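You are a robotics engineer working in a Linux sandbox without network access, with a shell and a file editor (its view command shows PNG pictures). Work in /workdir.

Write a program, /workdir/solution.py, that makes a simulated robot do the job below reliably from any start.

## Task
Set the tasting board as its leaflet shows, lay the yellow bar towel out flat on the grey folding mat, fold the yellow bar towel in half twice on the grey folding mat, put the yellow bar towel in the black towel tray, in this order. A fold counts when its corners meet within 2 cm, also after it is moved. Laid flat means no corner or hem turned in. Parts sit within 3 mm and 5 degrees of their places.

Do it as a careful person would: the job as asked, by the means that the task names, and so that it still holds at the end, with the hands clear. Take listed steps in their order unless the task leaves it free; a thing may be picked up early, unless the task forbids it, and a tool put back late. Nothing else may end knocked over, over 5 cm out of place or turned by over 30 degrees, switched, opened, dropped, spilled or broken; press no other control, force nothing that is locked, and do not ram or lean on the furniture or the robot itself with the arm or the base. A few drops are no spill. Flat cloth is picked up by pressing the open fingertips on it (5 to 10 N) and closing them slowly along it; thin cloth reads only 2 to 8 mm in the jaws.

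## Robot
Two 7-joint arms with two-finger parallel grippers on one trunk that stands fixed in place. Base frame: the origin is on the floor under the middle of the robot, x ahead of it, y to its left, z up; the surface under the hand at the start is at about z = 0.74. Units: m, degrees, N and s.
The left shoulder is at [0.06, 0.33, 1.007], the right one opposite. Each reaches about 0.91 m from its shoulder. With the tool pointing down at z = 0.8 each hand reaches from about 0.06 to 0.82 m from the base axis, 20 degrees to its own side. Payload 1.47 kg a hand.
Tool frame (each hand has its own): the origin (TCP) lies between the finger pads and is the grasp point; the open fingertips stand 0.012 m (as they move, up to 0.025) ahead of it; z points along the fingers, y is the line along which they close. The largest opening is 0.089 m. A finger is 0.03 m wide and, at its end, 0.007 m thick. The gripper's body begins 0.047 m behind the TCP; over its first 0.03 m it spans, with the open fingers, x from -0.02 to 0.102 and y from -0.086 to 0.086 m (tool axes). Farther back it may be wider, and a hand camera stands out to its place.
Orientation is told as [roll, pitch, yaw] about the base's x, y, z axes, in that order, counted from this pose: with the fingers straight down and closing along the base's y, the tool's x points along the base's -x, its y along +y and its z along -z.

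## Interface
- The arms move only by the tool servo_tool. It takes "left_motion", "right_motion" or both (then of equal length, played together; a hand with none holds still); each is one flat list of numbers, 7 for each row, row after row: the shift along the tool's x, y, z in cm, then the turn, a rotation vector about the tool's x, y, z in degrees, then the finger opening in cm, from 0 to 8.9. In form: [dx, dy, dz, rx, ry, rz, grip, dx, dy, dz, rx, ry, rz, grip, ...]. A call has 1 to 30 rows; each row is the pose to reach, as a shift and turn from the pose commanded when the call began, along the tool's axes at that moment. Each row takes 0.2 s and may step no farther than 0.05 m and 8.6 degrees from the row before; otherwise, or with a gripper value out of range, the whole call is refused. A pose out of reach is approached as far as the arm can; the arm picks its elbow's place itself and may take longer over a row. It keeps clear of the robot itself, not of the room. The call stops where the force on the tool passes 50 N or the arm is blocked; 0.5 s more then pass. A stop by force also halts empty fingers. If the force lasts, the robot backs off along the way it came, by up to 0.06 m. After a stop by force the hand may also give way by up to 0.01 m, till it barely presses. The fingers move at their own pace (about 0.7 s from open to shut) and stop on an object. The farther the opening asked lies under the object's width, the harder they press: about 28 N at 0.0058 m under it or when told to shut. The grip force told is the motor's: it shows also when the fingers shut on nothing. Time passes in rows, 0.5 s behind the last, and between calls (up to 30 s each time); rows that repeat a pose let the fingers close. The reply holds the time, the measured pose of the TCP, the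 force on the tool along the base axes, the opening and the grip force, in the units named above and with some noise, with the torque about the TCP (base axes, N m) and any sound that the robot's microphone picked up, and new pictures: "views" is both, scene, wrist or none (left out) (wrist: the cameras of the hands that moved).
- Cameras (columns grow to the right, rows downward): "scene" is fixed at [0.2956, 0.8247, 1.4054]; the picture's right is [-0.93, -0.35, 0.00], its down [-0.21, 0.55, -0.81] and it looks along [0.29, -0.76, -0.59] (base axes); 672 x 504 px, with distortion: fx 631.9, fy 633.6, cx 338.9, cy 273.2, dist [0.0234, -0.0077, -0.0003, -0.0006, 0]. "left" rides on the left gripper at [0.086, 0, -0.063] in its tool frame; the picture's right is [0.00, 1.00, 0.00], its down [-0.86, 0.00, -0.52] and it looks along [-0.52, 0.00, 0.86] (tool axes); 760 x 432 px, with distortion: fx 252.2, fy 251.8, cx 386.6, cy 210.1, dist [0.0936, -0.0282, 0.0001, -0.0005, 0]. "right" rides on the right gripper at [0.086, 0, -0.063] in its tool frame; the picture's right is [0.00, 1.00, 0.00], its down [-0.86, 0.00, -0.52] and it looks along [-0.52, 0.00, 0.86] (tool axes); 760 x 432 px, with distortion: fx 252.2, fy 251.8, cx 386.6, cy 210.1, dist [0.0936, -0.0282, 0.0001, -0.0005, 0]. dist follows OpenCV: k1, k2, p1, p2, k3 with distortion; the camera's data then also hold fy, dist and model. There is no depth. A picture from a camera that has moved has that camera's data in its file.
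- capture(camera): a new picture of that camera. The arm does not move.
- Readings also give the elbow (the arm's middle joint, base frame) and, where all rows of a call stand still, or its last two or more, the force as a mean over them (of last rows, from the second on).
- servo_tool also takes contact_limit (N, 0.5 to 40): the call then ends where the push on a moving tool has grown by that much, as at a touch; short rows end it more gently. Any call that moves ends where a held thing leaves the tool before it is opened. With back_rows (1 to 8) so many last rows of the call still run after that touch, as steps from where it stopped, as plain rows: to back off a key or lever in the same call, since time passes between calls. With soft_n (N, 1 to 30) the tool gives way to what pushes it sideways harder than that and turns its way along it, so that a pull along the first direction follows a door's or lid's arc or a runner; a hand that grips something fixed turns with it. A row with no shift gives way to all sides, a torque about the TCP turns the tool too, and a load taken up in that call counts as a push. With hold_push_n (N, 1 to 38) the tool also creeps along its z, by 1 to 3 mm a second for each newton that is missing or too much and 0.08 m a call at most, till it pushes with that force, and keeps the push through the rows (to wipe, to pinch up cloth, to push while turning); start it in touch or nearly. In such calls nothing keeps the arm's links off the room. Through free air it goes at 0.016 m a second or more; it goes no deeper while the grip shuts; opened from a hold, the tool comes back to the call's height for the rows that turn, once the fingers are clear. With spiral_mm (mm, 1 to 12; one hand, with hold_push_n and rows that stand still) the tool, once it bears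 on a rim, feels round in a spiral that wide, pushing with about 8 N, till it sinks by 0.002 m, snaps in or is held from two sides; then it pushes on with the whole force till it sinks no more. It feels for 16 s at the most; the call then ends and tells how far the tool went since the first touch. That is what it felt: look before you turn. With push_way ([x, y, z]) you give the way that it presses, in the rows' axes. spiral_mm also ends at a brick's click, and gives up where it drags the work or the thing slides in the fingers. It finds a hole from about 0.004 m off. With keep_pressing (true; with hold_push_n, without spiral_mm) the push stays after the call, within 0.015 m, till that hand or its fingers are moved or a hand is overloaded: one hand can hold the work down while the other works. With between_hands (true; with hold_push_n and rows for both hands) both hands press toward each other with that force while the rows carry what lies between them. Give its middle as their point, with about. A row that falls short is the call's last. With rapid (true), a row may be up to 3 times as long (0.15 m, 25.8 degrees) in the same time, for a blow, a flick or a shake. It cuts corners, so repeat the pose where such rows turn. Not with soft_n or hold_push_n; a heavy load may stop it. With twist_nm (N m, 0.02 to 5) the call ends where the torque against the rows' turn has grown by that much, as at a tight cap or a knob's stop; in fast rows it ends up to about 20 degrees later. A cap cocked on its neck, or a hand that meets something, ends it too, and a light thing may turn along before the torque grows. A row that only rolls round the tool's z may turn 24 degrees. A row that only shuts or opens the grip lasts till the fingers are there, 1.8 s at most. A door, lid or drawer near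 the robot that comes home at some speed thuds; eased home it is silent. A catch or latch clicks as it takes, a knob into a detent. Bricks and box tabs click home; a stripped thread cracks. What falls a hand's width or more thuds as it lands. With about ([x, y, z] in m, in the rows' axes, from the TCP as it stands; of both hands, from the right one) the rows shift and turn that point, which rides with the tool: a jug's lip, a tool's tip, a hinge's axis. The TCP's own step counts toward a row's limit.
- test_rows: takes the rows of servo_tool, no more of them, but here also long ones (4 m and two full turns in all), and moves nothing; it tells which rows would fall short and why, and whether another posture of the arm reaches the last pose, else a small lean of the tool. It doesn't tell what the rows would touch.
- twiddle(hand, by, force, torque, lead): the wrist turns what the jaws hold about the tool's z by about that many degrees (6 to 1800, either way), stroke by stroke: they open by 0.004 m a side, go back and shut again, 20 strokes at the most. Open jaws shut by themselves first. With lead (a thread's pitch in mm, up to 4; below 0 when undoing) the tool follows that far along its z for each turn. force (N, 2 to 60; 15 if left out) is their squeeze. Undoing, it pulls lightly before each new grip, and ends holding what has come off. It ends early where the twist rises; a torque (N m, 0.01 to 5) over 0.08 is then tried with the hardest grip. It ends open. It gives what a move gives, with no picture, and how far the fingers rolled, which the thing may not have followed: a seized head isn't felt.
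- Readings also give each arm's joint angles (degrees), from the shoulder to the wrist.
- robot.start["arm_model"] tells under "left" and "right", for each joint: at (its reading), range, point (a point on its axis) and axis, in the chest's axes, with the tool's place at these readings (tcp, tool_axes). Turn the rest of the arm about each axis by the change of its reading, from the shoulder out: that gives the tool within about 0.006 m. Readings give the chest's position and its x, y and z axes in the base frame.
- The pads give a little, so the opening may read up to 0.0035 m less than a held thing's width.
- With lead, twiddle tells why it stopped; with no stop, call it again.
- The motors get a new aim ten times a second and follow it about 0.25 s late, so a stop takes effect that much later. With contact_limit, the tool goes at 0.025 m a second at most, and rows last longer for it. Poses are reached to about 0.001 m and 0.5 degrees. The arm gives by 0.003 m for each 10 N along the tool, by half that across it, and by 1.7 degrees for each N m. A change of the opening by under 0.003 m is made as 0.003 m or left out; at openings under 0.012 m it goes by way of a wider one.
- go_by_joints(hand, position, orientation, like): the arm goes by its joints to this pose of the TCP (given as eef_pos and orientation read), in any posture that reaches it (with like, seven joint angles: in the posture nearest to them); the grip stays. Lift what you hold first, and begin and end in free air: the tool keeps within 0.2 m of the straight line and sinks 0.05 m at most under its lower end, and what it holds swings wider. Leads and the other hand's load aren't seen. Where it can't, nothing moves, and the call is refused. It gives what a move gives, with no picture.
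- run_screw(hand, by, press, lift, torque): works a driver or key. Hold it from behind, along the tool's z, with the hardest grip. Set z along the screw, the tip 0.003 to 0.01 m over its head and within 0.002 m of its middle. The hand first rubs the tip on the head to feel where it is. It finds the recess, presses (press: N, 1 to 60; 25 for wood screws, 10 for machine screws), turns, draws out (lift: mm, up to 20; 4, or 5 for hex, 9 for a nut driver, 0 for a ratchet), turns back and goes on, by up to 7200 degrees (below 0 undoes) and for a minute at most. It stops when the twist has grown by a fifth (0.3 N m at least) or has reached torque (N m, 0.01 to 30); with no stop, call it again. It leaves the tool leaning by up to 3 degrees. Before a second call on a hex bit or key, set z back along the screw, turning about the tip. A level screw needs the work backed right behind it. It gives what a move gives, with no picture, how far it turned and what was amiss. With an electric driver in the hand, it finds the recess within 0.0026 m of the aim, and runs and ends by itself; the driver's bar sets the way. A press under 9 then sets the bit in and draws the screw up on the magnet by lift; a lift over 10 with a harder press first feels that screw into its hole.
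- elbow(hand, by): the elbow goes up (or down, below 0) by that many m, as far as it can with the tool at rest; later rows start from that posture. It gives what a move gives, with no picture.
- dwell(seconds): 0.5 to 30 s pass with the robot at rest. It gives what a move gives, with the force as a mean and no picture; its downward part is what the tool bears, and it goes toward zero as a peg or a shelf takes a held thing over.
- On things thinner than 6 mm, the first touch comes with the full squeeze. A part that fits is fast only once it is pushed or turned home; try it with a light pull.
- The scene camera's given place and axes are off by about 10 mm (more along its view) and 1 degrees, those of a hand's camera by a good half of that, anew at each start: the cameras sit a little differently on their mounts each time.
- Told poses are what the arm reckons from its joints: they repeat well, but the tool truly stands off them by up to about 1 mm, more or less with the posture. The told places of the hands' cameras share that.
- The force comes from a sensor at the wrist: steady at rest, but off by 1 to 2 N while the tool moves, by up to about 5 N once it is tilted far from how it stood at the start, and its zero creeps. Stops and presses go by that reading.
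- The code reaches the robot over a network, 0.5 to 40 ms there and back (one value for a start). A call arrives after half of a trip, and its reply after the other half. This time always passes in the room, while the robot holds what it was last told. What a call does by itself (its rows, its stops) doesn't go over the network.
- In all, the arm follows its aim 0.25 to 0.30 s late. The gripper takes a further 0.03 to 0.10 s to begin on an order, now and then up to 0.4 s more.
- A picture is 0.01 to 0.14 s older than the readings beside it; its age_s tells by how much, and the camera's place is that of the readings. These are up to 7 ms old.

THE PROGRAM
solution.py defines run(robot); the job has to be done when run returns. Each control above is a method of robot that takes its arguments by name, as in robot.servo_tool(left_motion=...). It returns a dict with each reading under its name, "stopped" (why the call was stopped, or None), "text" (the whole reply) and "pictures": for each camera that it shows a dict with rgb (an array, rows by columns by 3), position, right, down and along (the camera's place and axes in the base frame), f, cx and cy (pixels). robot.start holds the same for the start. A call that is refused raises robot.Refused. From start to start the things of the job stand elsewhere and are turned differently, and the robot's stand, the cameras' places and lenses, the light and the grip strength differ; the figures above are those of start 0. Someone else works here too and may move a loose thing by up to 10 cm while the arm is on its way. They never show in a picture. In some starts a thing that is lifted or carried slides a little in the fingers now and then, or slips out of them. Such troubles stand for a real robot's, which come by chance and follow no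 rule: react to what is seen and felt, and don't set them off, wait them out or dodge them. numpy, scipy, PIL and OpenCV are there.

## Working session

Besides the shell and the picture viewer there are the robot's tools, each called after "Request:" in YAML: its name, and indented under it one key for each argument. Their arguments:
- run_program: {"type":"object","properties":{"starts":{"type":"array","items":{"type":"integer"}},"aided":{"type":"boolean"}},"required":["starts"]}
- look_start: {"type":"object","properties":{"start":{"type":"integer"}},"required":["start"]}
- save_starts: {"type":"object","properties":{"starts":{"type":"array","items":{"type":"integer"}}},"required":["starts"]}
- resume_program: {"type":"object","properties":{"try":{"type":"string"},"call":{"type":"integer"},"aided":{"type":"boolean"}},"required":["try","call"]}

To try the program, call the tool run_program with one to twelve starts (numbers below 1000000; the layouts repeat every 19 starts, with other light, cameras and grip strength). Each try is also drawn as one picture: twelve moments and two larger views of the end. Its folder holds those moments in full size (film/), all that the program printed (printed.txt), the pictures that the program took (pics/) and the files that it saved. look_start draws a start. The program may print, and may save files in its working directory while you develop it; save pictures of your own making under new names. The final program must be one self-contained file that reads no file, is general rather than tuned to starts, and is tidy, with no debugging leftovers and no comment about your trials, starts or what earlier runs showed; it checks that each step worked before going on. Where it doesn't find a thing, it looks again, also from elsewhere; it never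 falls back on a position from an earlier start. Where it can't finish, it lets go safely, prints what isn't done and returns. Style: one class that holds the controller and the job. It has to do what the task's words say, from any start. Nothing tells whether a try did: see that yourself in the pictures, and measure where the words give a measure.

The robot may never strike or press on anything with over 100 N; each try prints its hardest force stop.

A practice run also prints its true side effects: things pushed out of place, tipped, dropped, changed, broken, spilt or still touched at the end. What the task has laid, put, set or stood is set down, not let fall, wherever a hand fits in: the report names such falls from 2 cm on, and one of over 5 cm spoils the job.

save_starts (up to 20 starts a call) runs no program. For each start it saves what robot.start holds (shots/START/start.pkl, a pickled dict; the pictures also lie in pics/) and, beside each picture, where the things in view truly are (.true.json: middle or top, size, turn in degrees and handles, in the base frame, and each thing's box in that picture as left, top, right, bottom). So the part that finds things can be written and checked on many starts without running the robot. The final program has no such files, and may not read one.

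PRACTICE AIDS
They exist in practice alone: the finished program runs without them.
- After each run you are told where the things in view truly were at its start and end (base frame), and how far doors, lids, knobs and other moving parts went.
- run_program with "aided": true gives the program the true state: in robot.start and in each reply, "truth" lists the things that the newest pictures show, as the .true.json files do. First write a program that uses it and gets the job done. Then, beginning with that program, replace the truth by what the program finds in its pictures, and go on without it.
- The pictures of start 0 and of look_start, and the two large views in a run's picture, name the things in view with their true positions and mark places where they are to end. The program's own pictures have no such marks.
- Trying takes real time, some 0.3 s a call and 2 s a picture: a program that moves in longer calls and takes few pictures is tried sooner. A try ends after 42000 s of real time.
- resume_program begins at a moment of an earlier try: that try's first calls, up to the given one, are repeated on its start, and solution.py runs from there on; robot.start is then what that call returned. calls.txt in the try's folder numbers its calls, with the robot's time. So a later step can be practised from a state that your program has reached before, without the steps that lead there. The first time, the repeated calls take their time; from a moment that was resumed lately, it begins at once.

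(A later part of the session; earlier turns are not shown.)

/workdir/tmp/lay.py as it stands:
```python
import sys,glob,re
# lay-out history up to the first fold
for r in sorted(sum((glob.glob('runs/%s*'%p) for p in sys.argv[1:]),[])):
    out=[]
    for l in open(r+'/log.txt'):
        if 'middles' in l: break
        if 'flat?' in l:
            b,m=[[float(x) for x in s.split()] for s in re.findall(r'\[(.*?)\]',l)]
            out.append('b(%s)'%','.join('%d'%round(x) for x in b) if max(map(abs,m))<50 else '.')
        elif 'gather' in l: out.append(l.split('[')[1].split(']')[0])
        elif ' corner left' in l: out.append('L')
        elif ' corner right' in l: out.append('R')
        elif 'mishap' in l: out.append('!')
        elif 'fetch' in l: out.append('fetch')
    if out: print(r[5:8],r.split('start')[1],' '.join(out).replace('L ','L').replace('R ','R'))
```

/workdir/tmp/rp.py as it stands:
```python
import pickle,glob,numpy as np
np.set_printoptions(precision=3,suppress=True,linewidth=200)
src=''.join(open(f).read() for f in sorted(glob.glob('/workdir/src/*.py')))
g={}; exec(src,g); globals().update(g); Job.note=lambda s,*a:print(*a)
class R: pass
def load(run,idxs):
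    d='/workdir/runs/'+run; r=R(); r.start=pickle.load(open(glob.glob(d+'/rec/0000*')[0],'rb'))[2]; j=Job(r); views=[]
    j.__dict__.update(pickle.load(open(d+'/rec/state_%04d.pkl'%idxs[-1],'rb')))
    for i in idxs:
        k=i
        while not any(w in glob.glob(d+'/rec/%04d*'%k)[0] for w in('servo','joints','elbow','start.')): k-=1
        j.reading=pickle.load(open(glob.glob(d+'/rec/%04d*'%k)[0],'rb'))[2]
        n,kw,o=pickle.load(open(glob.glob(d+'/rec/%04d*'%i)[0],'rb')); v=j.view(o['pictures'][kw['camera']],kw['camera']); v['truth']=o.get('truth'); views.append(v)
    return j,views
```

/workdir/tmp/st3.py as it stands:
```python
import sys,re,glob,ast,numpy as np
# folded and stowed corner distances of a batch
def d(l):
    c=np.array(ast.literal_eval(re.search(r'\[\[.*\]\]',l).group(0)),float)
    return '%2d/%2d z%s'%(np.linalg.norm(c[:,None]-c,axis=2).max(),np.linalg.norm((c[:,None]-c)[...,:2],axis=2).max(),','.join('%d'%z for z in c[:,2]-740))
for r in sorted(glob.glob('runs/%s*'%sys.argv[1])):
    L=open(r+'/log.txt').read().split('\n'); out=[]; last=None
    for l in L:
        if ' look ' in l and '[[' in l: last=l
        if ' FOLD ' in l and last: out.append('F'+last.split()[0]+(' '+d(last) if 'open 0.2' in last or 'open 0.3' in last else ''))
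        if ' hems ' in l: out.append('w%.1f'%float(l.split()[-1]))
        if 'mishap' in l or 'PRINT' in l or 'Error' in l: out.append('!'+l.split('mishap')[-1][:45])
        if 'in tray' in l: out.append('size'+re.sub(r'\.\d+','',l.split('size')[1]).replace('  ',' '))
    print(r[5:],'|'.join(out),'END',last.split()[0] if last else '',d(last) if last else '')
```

Request:
run_program:
  starts: [491,492,493,494,495,496,497,498,499,500,501,502]
  aided: true

```text
start 491: the program ran to its end; ended at 658 s after 340 calls; force stops 0; side effects: none; picture: runs/165_start491/film.png
truly, at the start (base frame, m): tasting board middle [0.489, 0.273, 0.752], turned 92.0 degrees; orange tasting cup middle [0.264, 0.115, 0.766], turned -138.0 degrees; orange name sign middle [0.507, 0.086, 0.78], turned 172.0 degrees; green tasting cup middle [0.373, 0.264, 0.766], turned 33.0 degrees; green name sign middle [0.357, 0.387, 0.78], turned -99.0 degrees; purple tasting cup middle [0.281, 0.226, 0.766], turned -60.0 degrees; purple name sign middle [0.292, 0.314, 0.78], turned -128.0 degrees; cocoa shaker middle [0.372, 0.192, 0.769], turned 0.0 degrees; yellow bar towel middle [0.667, -0.129, 0.744], its own corners [[0.613, 0.055, 0.741], [0.685, -0.08, 0.743], [0.687, -0.212, 0.743], [0.612, -0.012, 0.742]], 44% lying open; grey folding mat top [0.42, -0.2, 0.74], turned 90.0 degrees; black towel tray inside top [0.67, 0.255, 0.744], turned 90.0 degrees; black towel tray middle [0.67, 0.255, 0.752], turned -90.0 degrees
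truly, at the end (base frame, m): tasting board middle [0.489, 0.273, 0.752], turned 92.0 degrees; orange tasting cup middle [0.51, 0.185, 0.778], turned -176.0 degrees; orange name sign middle [0.456, 0.184, 0.789], turned 92.0 degrees; green tasting cup middle [0.508, 0.251, 0.778], turned -15.0 degrees; green name sign middle [0.454, 0.25, 0.789], turned 92.0 degrees; purple tasting cup middle [0.506, 0.317, 0.778], turned -131.0 degrees; purple name sign middle [0.451, 0.316, 0.789], turned 92.0 degrees; cocoa shaker middle [0.458, 0.378, 0.781], turned 111.0 degrees; yellow bar towel middle [0.671, 0.256, 0.749], its own corners [[0.736, 0.355, 0.749], [0.734, 0.353, 0.746], [0.736, 0.35, 0.746], [0.736, 0.346, 0.745]], 27% lying open; grey folding mat top [0.42, -0.2, 0.74], turned 90.0 degrees; black towel tray inside top [0.67, 0.255, 0.744], turned 90.0 degrees; orange t-shirt middle [0.41, -0.605, 0.749], its own corners (two of the hem, then the upper outer ends) [[0.438, -0.589, 0.748], [0.516, -0.511, 0.755], [0.49, -0.829, 0.741], [0.511, -0.538, 0.748]], the middle of its top edge [0.534, -0.574, 0.742], 46% lying open; short post middle [0.525, 0.725, 0.779], turned 90.0 degrees

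start 492: the program ran to its end; ended at 648 s after 338 calls; force stops 0; side effects: none; picture: runs/165_start492/film.png
truly, at the start (base frame, m): tasting board middle [0.494, 0.201, 0.752], turned -89.0 degrees; orange tasting cup middle [0.373, 0.084, 0.766], turned 74.0 degrees; orange name sign middle [0.268, 0.414, 0.78], turned 145.0 degrees; green tasting cup middle [0.394, 0.315, 0.766], turned 169.0 degrees; green name sign middle [0.389, 0.175, 0.78], turned 34.0 degrees; purple tasting cup middle [0.263, 0.284, 0.766], turned -74.0 degrees; purple name sign middle [0.354, 0.251, 0.78], turned 23.0 degrees; cocoa shaker middle [0.277, 0.12, 0.769], turned 57.0 degrees; yellow bar towel middle [0.683, -0.092, 0.744], its own corners [[0.646, 0.097, 0.741], [0.71, -0.046, 0.743], [0.698, -0.177, 0.743], [0.64, 0.03, 0.742]], 43% lying open; grey folding mat top [0.42, -0.2, 0.74], turned 90.0 degrees; black towel tray inside top [0.67, 0.255, 0.744], turned 90.0 degrees; black towel tray middle [0.67, 0.255, 0.752], turned -90.0 degrees
truly, at the end (base frame, m): tasting board middle [0.494, 0.201, 0.752], turned -89.0 degrees; orange tasting cup middle [0.474, 0.289, 0.778], turned 25.0 degrees; orange name sign middle [0.529, 0.29, 0.789], turned 91.0 degrees; green tasting cup middle [0.475, 0.223, 0.778], turned 80.0 degrees; green name sign middle [0.53, 0.224, 0.789], turned -89.0 degrees; purple tasting cup middle [0.476, 0.158, 0.778], turned -153.0 degrees; purple name sign middle [0.531, 0.158, 0.789], turned -89.0 degrees; cocoa shaker middle [0.523, 0.095, 0.781], turned 9.0 degrees; yellow bar towel middle [0.669, 0.257, 0.75], its own corners [[0.732, 0.354, 0.759], [0.732, 0.346, 0.758], [0.738, 0.351, 0.747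], [0.736, 0.35, 0.745]], 26% lying open; grey folding mat top [0.42, -0.2, 0.74], turned 90.0 degrees; black towel tray inside top [0.67, 0.255, 0.744], turned 90.0 degrees; orange t-shirt middle [0.41, -0.605, 0.749], its own corners (two of the hem, then the upper outer ends) [[0.438, -0.589, 0.748], [0.516, -0.511, 0.755], [0.49, -0.829, 0.741], [0.511, -0.538, 0.748]], the middle of its top edge [0.534, -0.574, 0.742], 46% lying open; short post middle [0.525, 0.725, 0.779], turned 90.0 degrees

start 493: the program ran to its end; ended at 644 s after 345 calls; force stops 0; side effects: none; picture: runs/165_start493/film.png
truly, at the start (base frame, m): tasting board middle [0.48, 0.327, 0.752], turned -89.0 degrees; orange tasting cup middle [0.321, 0.278, 0.766], turned 113.0 degrees; orange name sign middle [0.318, 0.172, 0.78], turned 100.0 degrees; green tasting cup middle [0.348, 0.492, 0.766], turned 31.0 degrees; green name sign middle [0.394, 0.157, 0.78], turned -171.0 degrees; purple tasting cup middle [0.337, 0.372, 0.766], turned 72.0 degrees; purple name sign middle [0.261, 0.387, 0.78], turned -74.0 degrees; cocoa shaker middle [0.266, 0.212, 0.769], turned -77.0 degrees; yellow bar towel middle [0.675, -0.029, 0.744], its own corners [[0.636, 0.16, 0.741], [0.7, 0.02, 0.743], [0.691, -0.111, 0.743], [0.63, 0.093, 0.742]], 43% lying open; grey folding mat top [0.42, -0.1, 0.74], turned 90.0 degrees; black towel tray inside top [0.67, 0.355, 0.744], turned 90.0 degrees; black towel tray middle [0.67, 0.355, 0.752], turned -90.0 degrees
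truly, at the end (base frame, m): tasting board middle [0.48, 0.327, 0.752], turned -89.0 degrees; orange tasting cup middle [0.459, 0.414, 0.778], turned -143.0 degrees; orange name sign middle [0.514, 0.415, 0.789], turned -88.0 degrees; green tasting cup middle [0.461, 0.348, 0.778], turned 92.0 degrees; green name sign middle [0.516, 0.35, 0.789], turned -89.0 degrees; purple tasting cup middle [0.462, 0.283, 0.778], turned -27.0 degrees; purple name sign middle [0.517, 0.284, 0.789], turned -89.0 degrees; cocoa shaker middle [0.51, 0.221, 0.781], turned -136.0 degrees; yellow bar towel middle [0.672, 0.356, 0.749], its own corners [[0.739, 0.451, 0.753], [0.736, 0.451, 0.752], [0.741, 0.448, 0.746], [0.738, 0.45, 0.745]], 27% lying open; grey folding mat top [0.42, -0.1, 0.74], turned 90.0 degrees; black towel tray inside top [0.67, 0.355, 0.744], turned 90.0 degrees; orange t-shirt middle [0.41, -0.505, 0.749], its own corners (two of the hem, then the upper outer ends) [[0.438, -0.489, 0.748], [0.516, -0.411, 0.755], [0.49, -0.729, 0.741], [0.511, -0.438, 0.748]], the middle of its top edge [0.534, -0.474, 0.742], 46% lying open

start 494: the program ran to its end; ended at 614 s after 336 calls; force stops 0; side effects: none; picture: runs/165_start494/film.png
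truly, at the start (base frame, m): tasting board middle [0.52, 0.165, 0.752], turned -94.0 degrees; orange tasting cup middle [0.397, 0.114, 0.766], turned 87.0 degrees; orange name sign middle [0.336, 0.132, 0.78], turned -95.0 degrees; green tasting cup middle [0.402, 0.278, 0.766], turned 32.0 degrees; green name sign middle [0.297, 0.345, 0.78], turned 101.0 degrees; purple tasting cup middle [0.405, 0.195, 0.766], turned 90.0 degrees; purple name sign middle [0.54, 0.342, 0.78], turned 102.0 degrees; cocoa shaker middle [0.329, 0.018, 0.769], turned 163.0 degrees; yellow bar towel middle [0.714, -0.174, 0.745], its own corners [[0.669, 0.013, 0.741], [0.736, -0.127, 0.743], [0.731, -0.258, 0.744], [0.666, -0.054, 0.742]], 44% lying open; grey folding mat top [0.47, -0.25, 0.74], turned 90.0 degrees; black towel tray inside top [0.72, 0.205, 0.744], turned 90.0 degrees; black towel tray middle [0.72, 0.205, 0.752], turned -90.0 degrees
truly, at the end (base frame, m): tasting board middle [0.52, 0.165, 0.752], turned -94.0 degrees; orange tasting cup middle [0.509, 0.255, 0.778], turned 43.0 degrees; orange name sign middle [0.564, 0.25, 0.789], turned -95.0 degrees; green tasting cup middle [0.503, 0.188, 0.778], turned -13.0 degrees; green name sign middle [0.558, 0.184, 0.789], turned 86.0 degrees; purple tasting cup middle [0.498, 0.123, 0.778], turned 16.0 degrees; purple name sign middle [0.553, 0.118, 0.789], turned 86.0 degrees; cocoa shaker middle [0.54, 0.057, 0.781], turned 119.0 degrees; yellow bar towel middle [0.721, 0.204, 0.749], its own corners [[0.785, 0.304, 0.75], [0.787, 0.297, 0.748], [0.786, 0.302, 0.746], [0.784, 0.299, 0.745]], 27% lying open; grey folding mat top [0.47, -0.25, 0.74], turned 90.0 degrees; black towel tray inside top [0.72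, 0.205, 0.744], turned 90.0 degrees; orange t-shirt middle [0.46, -0.655, 0.749], its own corners (two of the hem, then the upper outer ends) [[0.488, -0.639, 0.748], [0.566, -0.561, 0.755], [0.54, -0.879, 0.741], [0.561, -0.588, 0.748]], the middle of its top edge [0.584, -0.624, 0.742], 46% lying open

start 495: the program ran to its end; ended at 677 s after 354 calls; force stops 0; side effects: none; picture: runs/165_start495/film.png
truly, at the start (base frame, m): tasting board middle [0.486, 0.126, 0.752], turned -95.0 degrees; orange tasting cup middle [0.372, 0.125, 0.766], turned 72.0 degrees; orange name sign middle [0.267, 0.203, 0.78], turned -82.0 degrees; green tasting cup middle [0.36, 0.414, 0.766], turned -180.0 degrees; green name sign middle [0.285, 0.272, 0.78], turned -74.0 degrees; purple tasting cup middle [0.36, 0.227, 0.766], turned 176.0 degrees; purple name sign middle [0.366, 0.337, 0.78], turned 46.0 degrees; cocoa shaker middle [0.277, 0.091, 0.769], turned 9.0 degrees; yellow bar towel middle [0.683, -0.099, 0.744], its own corners [[0.646, 0.089, 0.741], [0.708, -0.055, 0.743], [0.695, -0.186, 0.744], [0.64, 0.023, 0.742]], 44% lying open; grey folding mat top [0.42, -0.2, 0.74], turned 90.0 degrees; black towel tray inside top [0.67, 0.255, 0.744], turned 90.0 degrees; black towel tray middle [0.67, 0.255, 0.752], turned -90.0 degrees
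truly, at the end (base frame, m): tasting board middle [0.484, 0.149, 0.752], turned -94.0 degrees; orange tasting cup middle [0.473, 0.238, 0.778], turned 8.0 degrees; orange name sign middle [0.528, 0.234, 0.789], turned -94.0 degrees; green tasting cup middle [0.468, 0.172, 0.778], turned 66.0 degrees; green name sign middle [0.523, 0.169, 0.789], turned -94.0 degrees; purple tasting cup middle [0.463, 0.108, 0.778], turned 103.0 degrees; purple name sign middle [0.517, 0.103, 0.789], turned -94.0 degrees; cocoa shaker middle [0.503, 0.042, 0.781], turned -36.0 degrees; yellow bar towel middle [0.668, 0.26, 0.749], its own corners [[0.744, 0.347, 0.751], [0.743, 0.351, 0.746], [0.741, 0.349, 0.746], [0.738, 0.346, 0.745]], 26% lying open; grey folding mat top [0.42, -0.2, 0.74], turned 90.0 degrees; black towel tray inside top [0.67, 0.255, 0.744], turned 90.0 degrees; orange t-shirt middle [0.41, -0.605, 0.749], its own corners (two of the hem, then the upper outer ends) [[0.438, -0.589, 0.748], [0.516, -0.511, 0.755], [0.49, -0.829, 0.741], [0.511, -0.538, 0.748]], the middle of its top edge [0.534, -0.574, 0.742], 46% lying open

start 496: the program ran to its end; ended at 790 s after 417 calls; force stops 0; side effects: none; picture: runs/165_start496/film.png
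truly, at the start (base frame, m): tasting board middle [0.488, 0.146, 0.752], turned -96.0 degrees; orange tasting cup middle [0.368, 0.069, 0.766], turned -131.0 degrees; orange name sign middle [0.263, 0.222, 0.78], turned -123.0 degrees; green tasting cup middle [0.342, 0.333, 0.766], turned 78.0 degrees; green name sign middle [0.269, 0.316, 0.78], turned -75.0 degrees; purple tasting cup middle [0.342, 0.199, 0.766], turned -59.0 degrees; purple name sign middle [0.36, 0.393, 0.78], turned 179.0 degrees; cocoa shaker middle [0.28, 0.079, 0.769], turned 144.0 degrees; yellow bar towel middle [0.654, -0.14, 0.744], its own corners [[0.624, 0.05, 0.741], [0.678, -0.093, 0.743], [0.664, -0.226, 0.744], [0.616, -0.016, 0.742]], 44% lying open; grey folding mat top [0.42, -0.2, 0.74], turned 90.0 degrees; black towel tray inside top [0.67, 0.255, 0.744], turned 90.0 degrees; black towel tray middle [0.67, 0.255, 0.752], turned -90.0 degrees
truly, at the end (base frame, m): tasting board middle [0.489, 0.146, 0.752], turned -96.0 degrees; orange tasting cup middle [0.479, 0.236, 0.778], turned 173.0 degrees; orange name sign middle [0.534, 0.23, 0.789], turned 84.0 degrees; green tasting cup middle [0.473, 0.17, 0.778], turned -18.0 degrees; green name sign middle [0.528, 0.165, 0.789], turned -96.0 degrees; purple tasting cup middle [0.466, 0.105, 0.778], turned -135.0 degrees; purple name sign middle [0.521, 0.098, 0.789], turned 84.0 degrees; cocoa shaker middle [0.506, 0.038, 0.781], turned 98.0 degrees; yellow bar towel middle [0.397, -0.197, 0.741], its own corners [[0.265, -0.41, 0.741], [0.529, -0.401, 0.753], [0.53, 0.012, 0.741], [0.284, -0.032, 0.741]], 100% lying open; grey folding mat top [0.42, -0.2, 0.74], turned 90.0 degrees; black towel tray inside top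 [0.67, 0.255, 0.744], turned 90.0 degrees; orange t-shirt middle [0.41, -0.605, 0.749], its own corners (two of the hem, then the upper outer ends) [[0.438, -0.589, 0.748], [0.516, -0.511, 0.755], [0.49, -0.829, 0.741], [0.511, -0.538, 0.748]], the middle of its top edge [0.534, -0.574, 0.742], 46% lying open; short post middle [0.525, 0.725, 0.779], turned 90.0 degrees
Not done: lay the towel out, fold the towel twice, put the towel in the tray (the towel does not lie flat).

start 497: the program ran to its end; ended at 670 s after 367 calls; force stops 0; side effects: none; picture: runs/165_start497/film.png
truly, at the start (base frame, m): tasting board middle [0.471, 0.235, 0.752], turned -89.0 degrees; orange tasting cup middle [0.348, 0.096, 0.766], turned -114.0 degrees; orange name sign middle [0.29, 0.218, 0.78], turned -66.0 degrees; green tasting cup middle [0.356, 0.356, 0.766], turned -153.0 degrees; green name sign middle [0.263, 0.101, 0.78], turned -81.0 degrees; purple tasting cup middle [0.363, 0.274, 0.766], turned 71.0 degrees; purple name sign middle [0.356, 0.208, 0.78], turned -173.0 degrees; cocoa shaker middle [0.347, 0.162, 0.769], turned -97.0 degrees; yellow bar towel middle [0.669, -0.117, 0.744], its own corners [[0.645, 0.074, 0.741], [0.698, -0.072, 0.743], [0.678, -0.202, 0.743], [0.635, 0.007, 0.742]], 43% lying open; grey folding mat top [0.42, -0.2, 0.74], turned 90.0 degrees; black towel tray inside top [0.67, 0.255, 0.744], turned 90.0 degrees; black towel tray middle [0.67, 0.255, 0.752], turned -90.0 degrees
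truly, at the end (base frame, m): tasting board middle [0.47, 0.235, 0.752], turned -88.0 degrees; orange tasting cup middle [0.45, 0.323, 0.778], turned -157.0 degrees; orange name sign middle [0.504, 0.324, 0.789], turned -88.0 degrees; green tasting cup middle [0.451, 0.257, 0.778], turned 68.0 degrees; green name sign middle [0.506, 0.258, 0.789], turned -88.0 degrees; purple tasting cup middle [0.453, 0.191, 0.778], turned -8.0 degrees; purple name sign middle [0.508, 0.193, 0.789], turned 92.0 degrees; cocoa shaker middle [0.5, 0.13, 0.781], turned -152.0 degrees; yellow bar towel middle [0.668, 0.254, 0.749], its own corners [[0.738, 0.347, 0.75], [0.733, 0.35, 0.751], [0.735, 0.347, 0.747], [0.734, 0.346, 0.746]], 26% lying open; grey folding mat top [0.42, -0.2, 0.74], turned 90.0 degrees; black towel tray inside top [0.67, 0.255, 0.744], turned 90.0 degrees; orange t-shirt middle [0.41, -0.605, 0.749], its own corners (two of the hem, then the upper outer ends) [[0.438, -0.589, 0.748], [0.516, -0.511, 0.755], [0.49, -0.829, 0.741], [0.511, -0.538, 0.748]], the middle of its top edge [0.534, -0.574, 0.742], 46% lying open

start 498: the program ran to its end; ended at 690 s after 356 calls; force stops 0; side effects: none; picture: runs/165_start498/film.png
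truly, at the start (base frame, m): tasting board middle [0.545, 0.254, 0.752], turned -91.0 degrees; orange tasting cup middle [0.428, 0.137, 0.766], turned 104.0 degrees; orange name sign middle [0.337, 0.277, 0.78], turned -70.0 degrees; green tasting cup middle [0.415, 0.376, 0.766], turned -69.0 degrees; green name sign middle [0.43, 0.064, 0.78], turned -18.0 degrees; purple tasting cup middle [0.448, 0.215, 0.766], turned 86.0 degrees; purple name sign middle [0.389, 0.293, 0.78], turned 67.0 degrees; cocoa shaker middle [0.351, 0.099, 0.769], turned -8.0 degrees; yellow bar towel middle [0.739, -0.107, 0.744], its own corners [[0.697, 0.081, 0.741], [0.761, -0.061, 0.743], [0.754, -0.193, 0.744], [0.694, 0.014, 0.742]], 44% lying open; grey folding mat top [0.47, -0.2, 0.74], turned 90.0 degrees; black towel tray inside top [0.72, 0.255, 0.744], turned 90.0 degrees; black towel tray middle [0.72, 0.255, 0.752], turned -90.0 degrees
truly, at the end (base frame, m): tasting board middle [0.545, 0.254, 0.752], turned -91.0 degrees; orange tasting cup middle [0.527, 0.343, 0.778], turned -106.0 degrees; orange name sign middle [0.582, 0.342, 0.789], turned 90.0 degrees; green tasting cup middle [0.527, 0.277, 0.778], turned -169.0 degrees; green name sign middle [0.582, 0.276, 0.789], turned -91.0 degrees; purple tasting cup middle [0.526, 0.211, 0.778], turned 15.0 degrees; purple name sign middle [0.581, 0.21, 0.789], turned -91.0 degrees; cocoa shaker middle [0.571, 0.148, 0.781], turned -58.0 degrees; yellow bar towel middle [0.723, 0.258, 0.749], its own corners [[0.784, 0.356, 0.763], [0.781, 0.353, 0.755], [0.79, 0.353, 0.747], [0.788, 0.352, 0.745]], 26% lying open; grey folding mat top [0.47, -0.2, 0.74], turned 90.0 degrees; black towel tray inside top [0.72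, 0.255, 0.744], turned 90.0 degrees; orange t-shirt middle [0.46, -0.605, 0.749], its own corners (two of the hem, then the upper outer ends) [[0.488, -0.589, 0.748], [0.566, -0.511, 0.755], [0.54, -0.829, 0.741], [0.561, -0.538, 0.748]], the middle of its top edge [0.584, -0.574, 0.742], 46% lying open

start 499: the program ran to its end; ended at 777 s after 400 calls; force stops 0; side effects: none; picture: runs/165_start499/film.png
truly, at the start (base frame, m): tasting board middle [0.421, 0.145, 0.752], turned -84.0 degrees; orange tasting cup middle [0.258, 0.206, 0.766], turned 91.0 degrees; orange name sign middle [0.282, 0.427, 0.78], turned -8.0 degrees; green tasting cup middle [0.235, 0.364, 0.766], turned -144.0 degrees; green name sign middle [0.314, 0.289, 0.78], turned 112.0 degrees; purple tasting cup middle [0.261, 0.136, 0.766], turned 3.0 degrees; purple name sign middle [0.318, 0.133, 0.78], turned -104.0 degrees; cocoa shaker middle [0.342, 0.428, 0.769], turned -96.0 degrees; yellow bar towel middle [0.634, -0.072, 0.744], its own corners [[0.592, 0.116, 0.741], [0.657, -0.024, 0.743], [0.652, -0.154, 0.743], [0.588, 0.049, 0.742]], 44% lying open; grey folding mat top [0.37, -0.15, 0.74], turned 90.0 degrees; black towel tray inside top [0.62, 0.305, 0.744], turned 90.0 degrees; black towel tray middle [0.62, 0.305, 0.752], turned -90.0 degrees
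truly, at the end (base frame, m): tasting board middle [0.41, 0.18, 0.752], turned -83.0 degrees; orange tasting cup middle [0.381, 0.265, 0.778], turned 58.0 degrees; orange name sign middle [0.435, 0.272, 0.789], turned -82.0 degrees; green tasting cup middle [0.389, 0.199, 0.778], turned 124.0 degrees; green name sign middle [0.444, 0.207, 0.789], turned 97.0 degrees; purple tasting cup middle [0.398, 0.134, 0.778], turned -43.0 degrees; purple name sign middle [0.452, 0.142, 0.789], turned -83.0 degrees; cocoa shaker middle [0.451, 0.079, 0.781], turned 162.0 degrees; yellow bar towel middle [0.624, 0.301, 0.749], its own corners [[0.691, 0.391, 0.753], [0.692, 0.391, 0.749], [0.69, 0.401, 0.749], [0.69, 0.399, 0.747]], 28% lying open; grey folding mat top [0.37, -0.15, 0.74], turned 90.0 degrees; black towel tray inside top [0.62, 0.305, 0.744], turned 90.0 degrees; orange t-shirt middle [0.36, -0.555, 0.749], its own corners (two of the hem, then the upper outer ends) [[0.388, -0.54, 0.748], [0.465, -0.461, 0.755], [0.44, -0.78, 0.741], [0.461, -0.488, 0.748]], the middle of its top edge [0.484, -0.525, 0.742], 46% lying open

start 500: the program ran to its end; ended at 674 s after 346 calls; force stops 0; side effects: none; picture: runs/165_start500/film.png
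truly, at the start (base frame, m): tasting board middle [0.515, 0.138, 0.752], turned -86.0 degrees; orange tasting cup middle [0.405, 0.16, 0.766], turned 90.0 degrees; orange name sign middle [0.317, 0.201, 0.78], turned 88.0 degrees; green tasting cup middle [0.399, 0.271, 0.766], turned 36.0 degrees; green name sign middle [0.315, 0.119, 0.78], turned -28.0 degrees; purple tasting cup middle [0.337, 0.366, 0.766], turned 32.0 degrees; purple name sign middle [0.382, 0.072, 0.78], turned 135.0 degrees; cocoa shaker middle [0.328, 0.055, 0.769], turned 174.0 degrees; yellow bar towel middle [0.711, -0.095, 0.744], its own corners [[0.67, 0.093, 0.741], [0.736, -0.049, 0.743], [0.727, -0.177, 0.743], [0.666, 0.026, 0.742]], 44% lying open; grey folding mat top [0.47, -0.2, 0.74], turned 90.0 degrees; black towel tray inside top [0.72, 0.255, 0.744], turned 90.0 degrees; black towel tray middle [0.72, 0.255, 0.752], turned -90.0 degrees
truly, at the end (base frame, m): tasting board middle [0.515, 0.138, 0.752], turned -86.0 degrees; orange tasting cup middle [0.491, 0.226, 0.778], turned 35.0 degrees; orange name sign middle [0.545, 0.229, 0.789], turned 94.0 degrees; green tasting cup middle [0.495, 0.16, 0.778], turned -40.0 degrees; green name sign middle [0.55, 0.164, 0.789], turned -86.0 degrees; purple tasting cup middle [0.5, 0.094, 0.778], turned -64.0 degrees; purple name sign middle [0.555, 0.098, 0.789], turned 94.0 degrees; cocoa shaker middle [0.55, 0.036, 0.781], turned 137.0 degrees; yellow bar towel middle [0.72, 0.259, 0.749], its own corners [[0.789, 0.355, 0.754], [0.787, 0.353, 0.752], [0.788, 0.353, 0.746], [0.787, 0.35, 0.745]], 27% lying open; grey folding mat top [0.47, -0.2, 0.74], turned 90.0 degrees; black towel tray inside top [0.72, 0.255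, 0.744], turned 90.0 degrees; orange t-shirt middle [0.46, -0.605, 0.749], its own corners (two of the hem, then the upper outer ends) [[0.488, -0.589, 0.748], [0.566, -0.511, 0.755], [0.54, -0.829, 0.741], [0.561, -0.538, 0.748]], the middle of its top edge [0.584, -0.574, 0.742], 46% lying open

start 501: the program ran to its end; ended at 629 s after 324 calls; force stops 0; side effects: none; picture: runs/165_start501/film.png
truly, at the start (base frame, m): tasting board middle [0.421, 0.279, 0.752], turned -91.0 degrees; orange tasting cup middle [0.309, 0.239, 0.766], turned 108.0 degrees; orange name sign middle [0.333, 0.335, 0.78], turned -93.0 degrees; green tasting cup middle [0.313, 0.411, 0.766], turned 69.0 degrees; green name sign middle [0.232, 0.25, 0.78], turned 50.0 degrees; purple tasting cup middle [0.257, 0.324, 0.766], turned 100.0 degrees; purple name sign middle [0.232, 0.141, 0.78], turned 171.0 degrees; cocoa shaker middle [0.306, 0.131, 0.769], turned -51.0 degrees; yellow bar towel middle [0.601, -0.068, 0.744], its own corners [[0.566, 0.121, 0.741], [0.628, -0.02, 0.743], [0.617, -0.151, 0.744], [0.56, 0.054, 0.742]], 44% lying open; grey folding mat top [0.37, -0.15, 0.74], turned 90.0 degrees; black towel tray inside top [0.62, 0.305, 0.744], turned 90.0 degrees; black towel tray middle [0.62, 0.305, 0.752], turned -90.0 degrees
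truly, at the end (base frame, m): tasting board middle [0.421, 0.279, 0.752], turned -91.0 degrees; orange tasting cup middle [0.404, 0.368, 0.778], turned -143.0 degrees; orange name sign middle [0.459, 0.367, 0.789], turned -91.0 degrees; green tasting cup middle [0.403, 0.302, 0.778], turned -42.0 degrees; green name sign middle [0.458, 0.302, 0.789], turned -91.0 degrees; purple tasting cup middle [0.402, 0.236, 0.778], turned 9.0 degrees; purple name sign middle [0.457, 0.235, 0.789], turned 89.0 degrees; cocoa shaker middle [0.447, 0.174, 0.781], turned -102.0 degrees; yellow bar towel middle [0.626, 0.307, 0.749], its own corners [[0.685, 0.403, 0.752], [0.687, 0.399, 0.752], [0.685, 0.407, 0.746], [0.682, 0.408, 0.745]], 27% lying open; grey folding mat top [0.37, -0.15, 0.74], turned 90.0 degrees; black towel tray inside top [0.62, 0.305, 0.744], turned 90.0 degrees; orange t-shirt middle [0.36, -0.555, 0.749], its own corners (two of the hem, then the upper outer ends) [[0.388, -0.54, 0.748], [0.466, -0.461, 0.755], [0.44, -0.78, 0.741], [0.461, -0.488, 0.748]], the middle of its top edge [0.484, -0.525, 0.742], 46% lying open

start 502: the program ran to its end; ended at 676 s after 358 calls; force stops 0; side effects: none; picture: runs/165_start502/film.png
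truly, at the start (base frame, m): tasting board middle [0.465, 0.11, 0.752], turned 91.0 degrees; orange tasting cup middle [0.345, 0.154, 0.766], turned 91.0 degrees; orange name sign middle [0.254, 0.303, 0.78], turned 66.0 degrees; green tasting cup middle [0.35, 0.36, 0.766], turned 62.0 degrees; green name sign middle [0.287, 0.183, 0.78], turned -108.0 degrees; purple tasting cup middle [0.352, 0.242, 0.766], turned 69.0 degrees; purple name sign middle [0.3, 0.071, 0.78], turned -131.0 degrees; cocoa shaker middle [0.363, 0.087, 0.769], turned 92.0 degrees; yellow bar towel middle [0.706, -0.099, 0.744], its own corners [[0.659, 0.087, 0.741], [0.73, -0.049, 0.743], [0.726, -0.18, 0.743], [0.657, 0.02, 0.742]], 44% lying open; grey folding mat top [0.42, -0.2, 0.74], turned 90.0 degrees; black towel tray inside top [0.67, 0.255, 0.744], turned 90.0 degrees; black towel tray middle [0.67, 0.255, 0.752], turned -90.0 degrees
truly, at the end (base frame, m): tasting board middle [0.469, 0.15, 0.752], turned 87.0 degrees; orange tasting cup middle [0.483, 0.062, 0.778], turned 36.0 degrees; orange name sign middle [0.429, 0.064, 0.789], turned -93.0 degrees; green tasting cup middle [0.486, 0.126, 0.778], turned -50.0 degrees; green name sign middle [0.432, 0.13, 0.789], turned -92.0 degrees; purple tasting cup middle [0.489, 0.192, 0.778], turned -5.0 degrees; purple name sign middle [0.434, 0.195, 0.789], turned -92.0 degrees; cocoa shaker middle [0.446, 0.257, 0.781], turned 19.0 degrees; yellow bar towel middle [0.67, 0.257, 0.749], its own corners [[0.739, 0.354, 0.751], [0.738, 0.353, 0.75], [0.735, 0.351, 0.746], [0.737, 0.348, 0.745]], 27% lying open; grey folding mat top [0.42, -0.2, 0.74], turned 90.0 degrees; black towel tray inside top [0.67, 0.255, 0.744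], turned 90.0 degrees; orange t-shirt middle [0.41, -0.605, 0.749], its own corners (two of the hem, then the upper outer ends) [[0.438, -0.589, 0.748], [0.516, -0.511, 0.755], [0.49, -0.829, 0.741], [0.511, -0.538, 0.748]], the middle of its top edge [0.534, -0.574, 0.742], 46% lying open
```

```bash
cd /workdir; python tmp/st3.py 165; python tmp/lay.py 165
```

```text
165_start491 F#277|F#307 12/ 8 z10,5,5,1|size [143 216] 284|w8.5|size [144 212] 287 END #339  9/ 9 z9,6,6,5
165_start492 F#275|F#305 14/ 9 z12,13,11,1|size [145 215] 288|w8.4|size [146 216] 290 END #337 15/ 8 z19,18,7,5
165_start493 F#279|F#309  8/ 6 z10,9,4,3|size [143 218 ] 284|w7.5|size [145 217] 291 END #343  8/ 5 z13,12,6,5
165_start494 F#272|F#301  7/ 6 z8,6,5,1|size [144 217] 286|w7.7|size [147 213] 290 END #335  7/ 7 z10,8,6,5
165_start495 F#291|F#321  9/ 7 z8,3,2,1|size [143 214] 281|w7.6|size [145 212] 285 END #353  8/ 7 z11,6,6,5
165_start496 !PRINT Not done: lay the towel out, fold the t END #415 498/498 z1,13,1,1
165_start497 F#304|F#334  7/ 6 z10,8,5,4|size [143 216] 284|w8.0|size [145 215] 289 END #366  6/ 5 z10,11,7,6
165_start498 F#291|F#322 12/ 9 z11,9,10,1|size [145 215] 291|w7.5|size [145 217] 290 END #355 18/ 9 z23,15,7,5
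165_start499 F#337|F#367 13/13 z16,5,8,7|size [143 218] 289|w8.8|size [145 219] 300 END #399 10/10 z13,9,9,7
165_start500 F#281|F#311 21/11 z22,14,9,1|size [143 216] 284|w7.6|size [142 215] 285 END #344 10/ 5 z14,12,6,5
165_start501 F#263|F#293  7/ 7 z8,8,8,7|size [142 217] 283|w6.9|size [145 212] 289 END #323 12/10 z12,12,6,5
165_start502 F#295|F#325  5/ 4 z9,8,5,4|size [144 217] 287|w7.9|size [145 214] 290 END #357  8/ 6 z11,10,6,5
165 491 . L2.3 R2.8 . R2.3 L2.8 b(20,0,7,3) b(7,1,1,3) b(6,1,2,3)
165 492 . . L1.9 R3.2 . R2.7 L3.2 b(21,2,3,4) b(3,1,3,3)
165 493 . . L2.3 R2.9 . R2.1 L2.3 b(9,1,6,2) b(3,1,1,3)
165 494 . . L2.0 R2.7 . R2.4 L2.7 b(3,1,6,3) b(3,1,1,2)
165 495 . . L2.0 R2.3 . R2.0 L2.3 b(8,2,6,3) b(3,2,-2,3)
165 496 . L2.0 R2.4 . R2.0 L2.4 b(24,3,8,3) R2.0 L2.8 b(38,1,7,3) b(26,1,3,3) b(21,1,3,3) L2.8 R2.0 b(43,-1,2,3) b(25,0,3,1) b(24,0,1,2) L3.6 R1.6 R2.4 b(33,1,3,8) b(27,0,2,2) b(26,0,3,2)
165 497 . L2.4 R2.8 . R2.4 L2.4 b(8,1,7,3) b(4,1,0,3)
165 498 . . L2.7 R2.5 . R1.5 R3.2 L3.2 b(10,0,4,1) b(8,1,0,0) b(3,0,1,1)
165 499 . L2.4 R2.4 . R2.0 L2.7 b(8,2,8,4) b(4,3,1,4)
165 500 . . L2.3 R2.3 . R2.3 L2.9 b(7,1,6,1) b(8,1,1,3) b(1,1,1,3)
165 501 . L2.3 R2.3 . R2.3 L2.3 b(11,2,6,2) b(6,1,1,3)
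165 502 . . L2.2 R2.9 . R2.5 L2.2 b(9,2,5,4) b(2,-1,-1,2)
```

```bash
cd /workdir; grep -n "flat?\|pair\|taut\|mishap\|gather\|look right \[\[\|look left \[\[" runs/165_start496/log.txt | cut -c1-220 | tail -n 110
```

```text
2:#8 look left [[624,50,741],[678,-93,743],[664,-226,744],[616,-16,742]] top 765 open 0.44 d 152 215 66 133 278 98
3:#10 look left [[624,50,741],[678,-93,743],[664,-226,744],[616,-16,742]] top 765 open 0.44 d 152 215 66 133 278 98
4:#12 look left [[624,50,741],[678,-93,743],[664,-226,744],[616,-16,742]] top 765 open 0.44 d 152 215 66 133 278 98
5:#14 look left [[624,50,741],[678,-93,743],[664,-226,744],[616,-16,742]] top 765 open 0.44 d 152 215 66 133 278 98
6:#16 look left [[624,50,741],[678,-93,743],[664,-226,744],[616,-16,742]] top 765 open 0.44 d 152 215 66 133 278 98
7:#18 look left [[624,50,741],[678,-93,743],[664,-226,744],[616,-16,742]] top 765 open 0.44 d 152 215 66 133 278 98
9:#21 look left [[624,50,741],[678,-93,743],[664,-226,744],[616,-16,742]] top 765 open 0.44 d 152 215 66 133 278 98
11:#24 look left [[624,50,741],[678,-93,743],[664,-226,744],[616,-16,742]] top 765 open 0.44 d 152 215 66 133 278 98
13:#29 look left [[624,50,741],[678,-93,743],[664,-226,744],[616,-16,742]] top 765 open 0.44 d 152 215 66 133 278 98
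16:#34 look left [[624,50,741],[678,-93,743],[664,-226,744],[616,-16,742]] top 765 open 0.44 d 152 215 66 133 278 98
19:#42 look left [[624,50,741],[678,-93,743],[664,-226,744],[616,-16,742]] top 765 open 0.44 d 152 215 66 133 278 98
21:#45 look left [[624,50,741],[678,-93,743],[664,-226,744],[616,-16,742]] top 765 open 0.44 d 152 215 66 133 278 98
23:#48 look left [[624,50,741],[678,-93,743],[664,-226,744],[616,-16,742]] top 765 open 0.44 d 152 215 66 133 278 98
25:#53 look left [[624,50,741],[678,-93,743],[664,-226,744],[616,-16,742]] top 765 open 0.44 d 152 215 66 133 278 98
28:#61 look left [[624,50,741],[678,-93,743],[664,-226,744],[616,-16,742]] top 765 open 0.44 d 152 215 66 133 278 98
30:#64 look left [[624,50,741],[678,-93,743],[664,-226,744],[616,-16,742]] top 765 open 0.44 d 152 215 66 133 278 98
32:#67 look left [[624,50,741],[678,-93,743],[664,-226,744],[616,-16,742]] top 765 open 0.44 d 152 215 66 133 278 98
34:#72 look left [[624,50,741],[678,-93,743],[664,-226,744],[616,-16,742]] top 765 open 0.44 d 152 215 66 133 278 98
37:#80 look left [[624,50,741],[678,-93,743],[664,-226,744],[616,-16,742]] top 765 open 0.44 d 152 215 66 133 278 98
39:#83 look left [[624,50,741],[678,-93,743],[664,-226,744],[616,-16,742]] top 765 open 0.44 d 152 215 66 133 278 98
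41:#86 look left [[624,50,741],[678,-93,743],[664,-226,744],[616,-16,742]] top 765 open 0.44 d 152 215 66 133 278 98
43:#91 look left [[624,50,741],[678,-93,743],[664,-226,744],[616,-16,742]] top 765 open 0.44 d 152 215 66 133 278 98
46:#99 look left [[624,50,741],[678,-93,743],[664,-226,744],[616,-16,742]] top 765 open 0.44 d 152 215 66 133 278 98
48:#102 look left [[624,50,741],[678,-93,743],[664,-226,744],[616,-16,742]] top 765 open 0.44 d 152 215 66 133 278 98
50:#105 look left [[624,50,741],[678,-93,743],[664,-226,744],[616,-16,742]] top 765 open 0.44 d 152 215 66 133 278 98
52:#110 look left [[624,50,741],[678,-93,743],[664,-226,744],[616,-16,742]] top 765 open 0.44 d 152 215 66 133 278 98
55:#118 look left [[624,50,741],[678,-93,743],[664,-226,744],[616,-16,742]] top 765 open 0.44 d 152 215 66 133 278 98
57:#121 look left [[624,50,741],[678,-93,743],[664,-226,744],[616,-16,742]] top 765 open 0.44 d 152 215 66 133 278 98
59:#124 look left [[624,50,741],[678,-93,743],[664,-226,744],[616,-16,742]] top 765 open 0.44 d 152 215 66 133 278 98
61:#129 look left [[624,50,741],[678,-93,743],[664,-226,744],[616,-16,742]] top 765 open 0.44 d 152 215 66 133 278 98
64:#137 look left [[624,50,741],[678,-93,743],[664,-226,744],[616,-16,742]] top 765 open 0.44 d 152 215 66 133 278 98
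66:#140 look left [[624,50,741],[678,-93,743],[664,-226,744],[616,-16,742]] top 765 open 0.44 d 152 215 66 133 278 98
68:#143 look left [[624,50,741],[678,-93,743],[664,-226,744],[616,-16,742]] top 765 open 0.44 d 152 215 66 133 278 98
70:#148 look left [[624,50,741],[678,-93,743],[664,-226,744],[616,-16,742]] top 765 open 0.44 d 152 215 66 133 278 98
73:#156 look left [[624,50,741],[678,-93,743],[664,-226,744],[616,-16,742]] top 765 open 0.44 d 152 215 66 133 278 98
75:#158 look left [[624,50,741],[678,-93,743],[664,-226,744],[616,-16,742]] top 765 open 0.44 d 152 215 66 133 278 98
76:#161 look left [[624,50,741],[678,-93,743],[664,-226,744],[616,-16,742]] top 765 open 0.44 d 152 215 66 133 278 98
77:#163 look left [[624,50,741],[678,-93,743],[664,-226,744],[616,-16,742]] top 765 open 0.44 d 152 215 66 133 278 98
78:#165 look left [[624,50,741],[678,-93,743],[664,-226,744],[616,-16,742]] top 765 open 0.44 d 152 215 66 133 278 98
79:#167 look left [[624,50,741],[678,-93,743],[664,-226,744],[616,-16,742]] top 765 open 0.44 d 152 215 66 133 278 98
80:#169 look right [[624,50,741],[678,-93,743],[664,-226,744],[616,-16,742]] top 765 open 0.44 d 152 215 66 133 278 98
81:#171 look right [[624,50,741],[678,-93,743],[664,-226,744],[616,-16,742]] top 765 open 0.44 d 152 215 66 133 278 98
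82:#174 look right [[624,50,741],[678,-93,743],[664,-226,744],[616,-16,742]] top 765 open 0.44 d 152 215 66 133 278 98
83:#176 look right [[624,50,741],[678,-93,743],[664,-226,744],[616,-16,742]] top 765 open 0.44 d 152 215 66 133 278 98
85:#178 look right [[624,50,741],[678,-93,743],[664,-226,744],[616,-16,742]] top 765 open 0.44 d 152 215 66 133 278 98
86:  t270 flat? blunt [ -0.515   2.647  -0.515 121.242] misfit [ -66.787 -136.685  -73.838 -212.278   17.433]
88:  t270 pair {'worth': np.float64(0.8212281525135041), 'hem': 'short', 'order': ('left', 'right'), 'draw': array([-0.,  0.]), 'short': None, 'yaws': {'left': (np.float64(188.81017303466797), np.float64(225.0)), 'right'
89:#182 look left [[624,50,741],[678,-93,743],[664,-226,744],[616,-16,742]] top 765 open 0.44 d 152 215 66 133 278 98
91:  t286 gather [2.0]
92:#189 look right [[625,20,757],[679,-93,743],[664,-225,744],[621,-17,756]] top 768 open 0.43 d 126 212 37 132 248 96
94:  t300 gather [2.4]
95:  t313 taut 0.242 0.8
97:#208 look right [[258,-33,741],[265,-285,754],[660,-301,743],[638,-58,741]] top 756 open 0.98 d 252 244 380 395 483 436
98:  t330 flat? blunt [ 4.865 28.21   2.038  7.691] misfit [ 102.141 -146.514  127.095 -143.076   24.195]
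100:  t330 pair {'worth': np.float64(1.4870327373498322), 'hem': 'long', 'order': ('right', 'left'), 'draw': array([-0.,  0.]), 'short': None, 'yaws': {'left': (np.float64(137.3838978138814), np.float64(225.0)), 'right':
101:#211 look right [[258,-33,741],[265,-285,754],[660,-301,743],[638,-58,741]] top 756 open 0.98 d 252 244 380 395 483 436
103:  t342 gather [2.0]
104:#218 look left [[286,-56,762],[260,-280,754],[655,-299,743],[636,-56,741]] top 773 open 0.96 d 225 243 350 395 442 437
106:  t355 gather [2.4]
107:  t364 taut 0.334 2.0
108:#232 look right [[290,-409,742],[547,-393,753],[553,3,741],[316,-30,741]] top 755 open 0.99 d 257 239 379 396 488 430
109:#234 look right [[290,-409,742],[547,-393,753],[553,3,741],[316,-30,741]] top 755 open 0.99 d 257 239 379 396 488 430
110:  t382 flat? blunt [23.941  2.728  8.385  2.728] misfit [-37.862 -14.29    0.367  -1.041  27.584]
112:  t382 pair {'worth': np.float64(1.7124712363601826), 'hem': 'long', 'order': ('right', 'left'), 'draw': array([-0., -0.]), 'short': None, 'yaws': {'left': (np.float64(43.03632264740307), np.float64(45.0)), 'right': 
113:#237 look right [[290,-409,742],[547,-393,753],[553,3,741],[316,-30,741]] top 755 open 0.99 d 257 239 379 396 488 430
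115:  t393 gather [2.0]
116:#244 look left [[314,-380,770],[543,-399,753],[550,0,741],[315,-33,741]] top 775 open 0.98 d 230 237 348 399 448 431
118:  t408 gather [2.8]
119:  t418 taut 0.374 1.05
120:#258 look right [[286,-428,741],[538,-390,753],[510,6,741],[292,-50,741]] top 758 open 0.97 d 255 225 378 397 488 419
121:#260 look right [[286,-428,741],[538,-390,753],[510,6,741],[292,-50,741]] top 758 open 0.97 d 255 225 378 397 488 419
122:  t434 flat? blunt [37.508  0.63   6.923  3.45 ] misfit [-34.337 -12.5    -2.567 -15.796  27.939]
123:#277 look right [[273,-414,741],[534,-379,753],[492,25,741],[270,-35,741]] top 753 open 1.0 d 263 229 379 406 490 433
124:#279 look right [[273,-414,741],[534,-379,753],[492,25,741],[270,-35,741]] top 753 open 1.0 d 263 229 379 406 490 433
125:  t483 flat? blunt [26.232  1.401  2.806  2.806] misfit [-31.004 -15.414  -2.704  -0.095  25.609]
126:#288 look right [[269,-408,741],[530,-369,753],[483,33,741],[260,-27,741]] top 753 open 0.99 d 264 230 381 404 490 435
127:#290 look right [[269,-408,741],[530,-369,753],[483,33,741],[260,-27,741]] top 753 open 0.99 d 264 230 381 404 490 435
128:  t508 flat? blunt [21.399  1.402  2.805  3.419] misfit [-26.389 -22.466  -2.368  -0.672  25.592]
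130:  t508 pair {'worth': np.float64(0.9067640233251348), 'hem': 'long', 'order': ('left', 'right'), 'draw': array([-0.,  0.]), 'short': None, 'yaws': {'left': (np.float64(48.054548013646524), np.float64(45.0)), 'right':
131:#294 look left [[269,-408,741],[530,-369,753],[483,33,741],[260,-27,741]] top 753 open 0.99 d 264 230 381 404 490 435
133:  t526 gather [2.8]
134:#301 look right [[268,-407,741],[528,-366,753],[481,33,741],[257,-39,763]] top 781 open 0.96 d 263 236 368 401 488 424
136:  t537 gather [2.0]
137:  t546 taut 0.368 0.75
138:#315 look right [[287,-430,741],[545,-403,753],[520,5,741],[291,-60,741]] top 757 open 0.98 d 259 238 370 408 493 426
139:#317 look right [[287,-430,741],[545,-403,753],[520,5,741],[291,-60,741]] top 757 open 0.98 d 259 238 370 408 493 426
140:  t564 flat? blunt [43.15  -0.782  2.042  3.453] misfit [-17.179   0.79   -5.745 -31.947  22.973]
141:#336 look right [[272,-416,741],[532,-383,753],[499,25,741],[262,-32,741]] top 753 open 1.0 d 262 243 384 409 495 442
142:#338 look right [[272,-416,741],[532,-383,753],[499,25,741],[262,-32,741]] top 753 open 1.0 d 262 243 384 409 495 442
143:  t615 flat? blunt [25.458 -0.007  2.806  1.399] misfit [-23.472 -11.816  -2.963  -0.392  22.769]
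144:#347 look right [[266,-408,741],[526,-374,753],[490,34,741],[248,-24,741]] top 753 open 1.0 d 262 248 384 409 495 447
145:#349 look right [[266,-408,741],[526,-374,753],[490,34,741],[248,-24,741]] top 753 open 1.0 d 262 248 384 409 495 447
146:  t641 flat? blunt [24.201 -0.006  1.4    2.027] misfit [ -7.239 -19.785  -2.963 -10.77   20.251]
148:  t641 pair {'worth': np.float64(0.8652166084364357), 'hem': 'long', 'order': ('left', 'right'), 'draw': array([-0.,  0.]), 'short': None, 'yaws': {'left': (np.float64(49.557897325586964), np.float64(45.0)), 'right':
149:#353 look left [[266,-408,741],[526,-374,753],[490,34,741],[248,-24,741]] top 753 open 1.0 d 262 248 384 409 495 447
151:  t658 gather [3.6]
152:#360 look right [[264,-406,741],[524,-370,753],[489,35,741],[260,-33,763]] top 775 open 0.97 d 262 239 373 406 495 428
154:  t670 gather [1.6]
155:#368 look right [[264,-403,743],[520,-375,753],[487,33,741],[260,-33,763]] top 774 open 0.97 d 257 237 370 409 489 429
157:  t682 gather [2.4]
158:  t690 taut 0.355 2.15
159:#381 look right [[289,-419,741],[535,-421,754],[546,-9,741],[306,-51,741]] top 756 open 0.98 d 246 243 368 412 483 435
160:#383 look right [[289,-419,741],[535,-421,754],[546,-9,741],[306,-51,741]] top 756 open 0.98 d 246 243 368 412 483 435
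161:  t708 flat? blunt [33.139  1.312  3.444  7.686] misfit [-26.959   0.958 -19.07  -17.133  31.032]
162:#402 look right [[265,-410,741],[529,-401,753],[530,12,741],[286,-32,741]] top 753 open 1.0 d 264 247 378 413 498 441
163:#404 look right [[265,-410,741],[529,-401,753],[530,12,741],[286,-32,741]] top 753 open 1.0 d 264 247 378 413 498 441
164:  t760 flat? blunt [26.767 -0.101  2.029  2.029] misfit [-11.808  -2.232  -1.851 -12.669  20.318]
165:#413 look right [[265,-410,741],[529,-401,753],[530,12,741],[284,-32,741]] top 753 open 1.0 d 264 249 378 413 498 443
166:#415 look right [[265,-410,741],[529,-401,753],[530,12,741],[284,-32,741]] top 753 open 1.0 d 264 249 378 413 498 443
167:  t785 flat? blunt [26.069 -0.101  2.727  2.029] misfit [ -8.832   1.333  -3.012 -15.144  19.57 ]
```

```bash
cd /workdir; cat tmp/lev2.py; cat tmp/pics.py; python tmp/lev2.py 0.2,0.42,-0.14,0.08 0.0006 4 165_start496:208,232,258,277,288,315,336,347,381,402,413
```

```text
import sys,re
exec(open('tmp/rp.py').read())
# levelled pictures at fixed places: lev2.py x0,x1,y0,y1 cell cols run:idx,idx ...
a=[float(v) for v in sys.argv[1].split(',')]; cell=float(sys.argv[2]); n=int(sys.argv[3]); tiles=[]
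for spec in sys.argv[4:]:
    r,idx=spec.split(':'); r=glob.glob('runs/%s*'%r)[0][5:]
    for i in map(int,idx.split(',')):
        j,(v,)=load(r,[i]); im=j.level(v,v['rgb'],(a[:2],a[2:]),.005,cell)[::-1,::-1].astype(np.uint8).copy()
        for x in np.arange(.2,.9,.05): 
            k=int((a[1]-x)/cell); im[k:k+1,::6]=(255,0,0) if k>0 else im[k:k+1,::6]
        for y in np.arange(-.5,.6,.05):
            k=int((a[3]-y)/cell); im[::6,k:k+1]=(255,0,0) if k>0 else im[::6,k:k+1]
        cv2.putText(im,'%s #%d'%(r[:3]+'/'+r.split('start')[1],i),(5,14),0,.45,(0,0,255),1); tiles.append(im)
while len(tiles)%n: tiles.append(tiles[0]*0)
cv2.imwrite('tmp/a.png',np.vstack([np.hstack(tiles[i:i+n]) for i in range(0,len(tiles),n)])[...,::-1])
import sys,glob,pickle,cv2,numpy as np
# pics.py out cols scale crop|- dir:idx,idx ...
out,cols,sc,crop=sys.argv[1],int(sys.argv[2]),float(sys.argv[3]),sys.argv[4]; ims=[]
for a in sys.argv[5:]:
    d,ix=a.split(':')
    for i in ix.split(','):
        n,kw,o=pickle.load(open(glob.glob('/workdir/runs/%s/rec/%04d*'%(d,int(i)))[0],'rb')); im=o['pictures'][kw['camera']]['rgb'][:,:,::-1]
        if crop!='-': c=list(map(int,crop.split(','))); im=im[c[1]:c[3],c[0]:c[2]]
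        im=cv2.resize(im,None,fx=sc,fy=sc,interpolation=cv2.INTER_CUBIC if sc>1 else cv2.INTER_AREA); cv2.putText(im,d.split('t')[-1]+' #'+i,(4,16),0,.5,(0,0,255),1); ims.append(im)
H=max(i.shape[0] for i in ims);W=max(i.shape[1] for i in ims); o=np.zeros(((len(ims)+cols-1)//cols*H,cols*W,3),np.uint8)
for k,i in enumerate(ims): o[k//cols*H:k//cols*H+i.shape[0],k%cols*W:k%cols*W+i.shape[1]]=i
cv2.imwrite(out,o)
```

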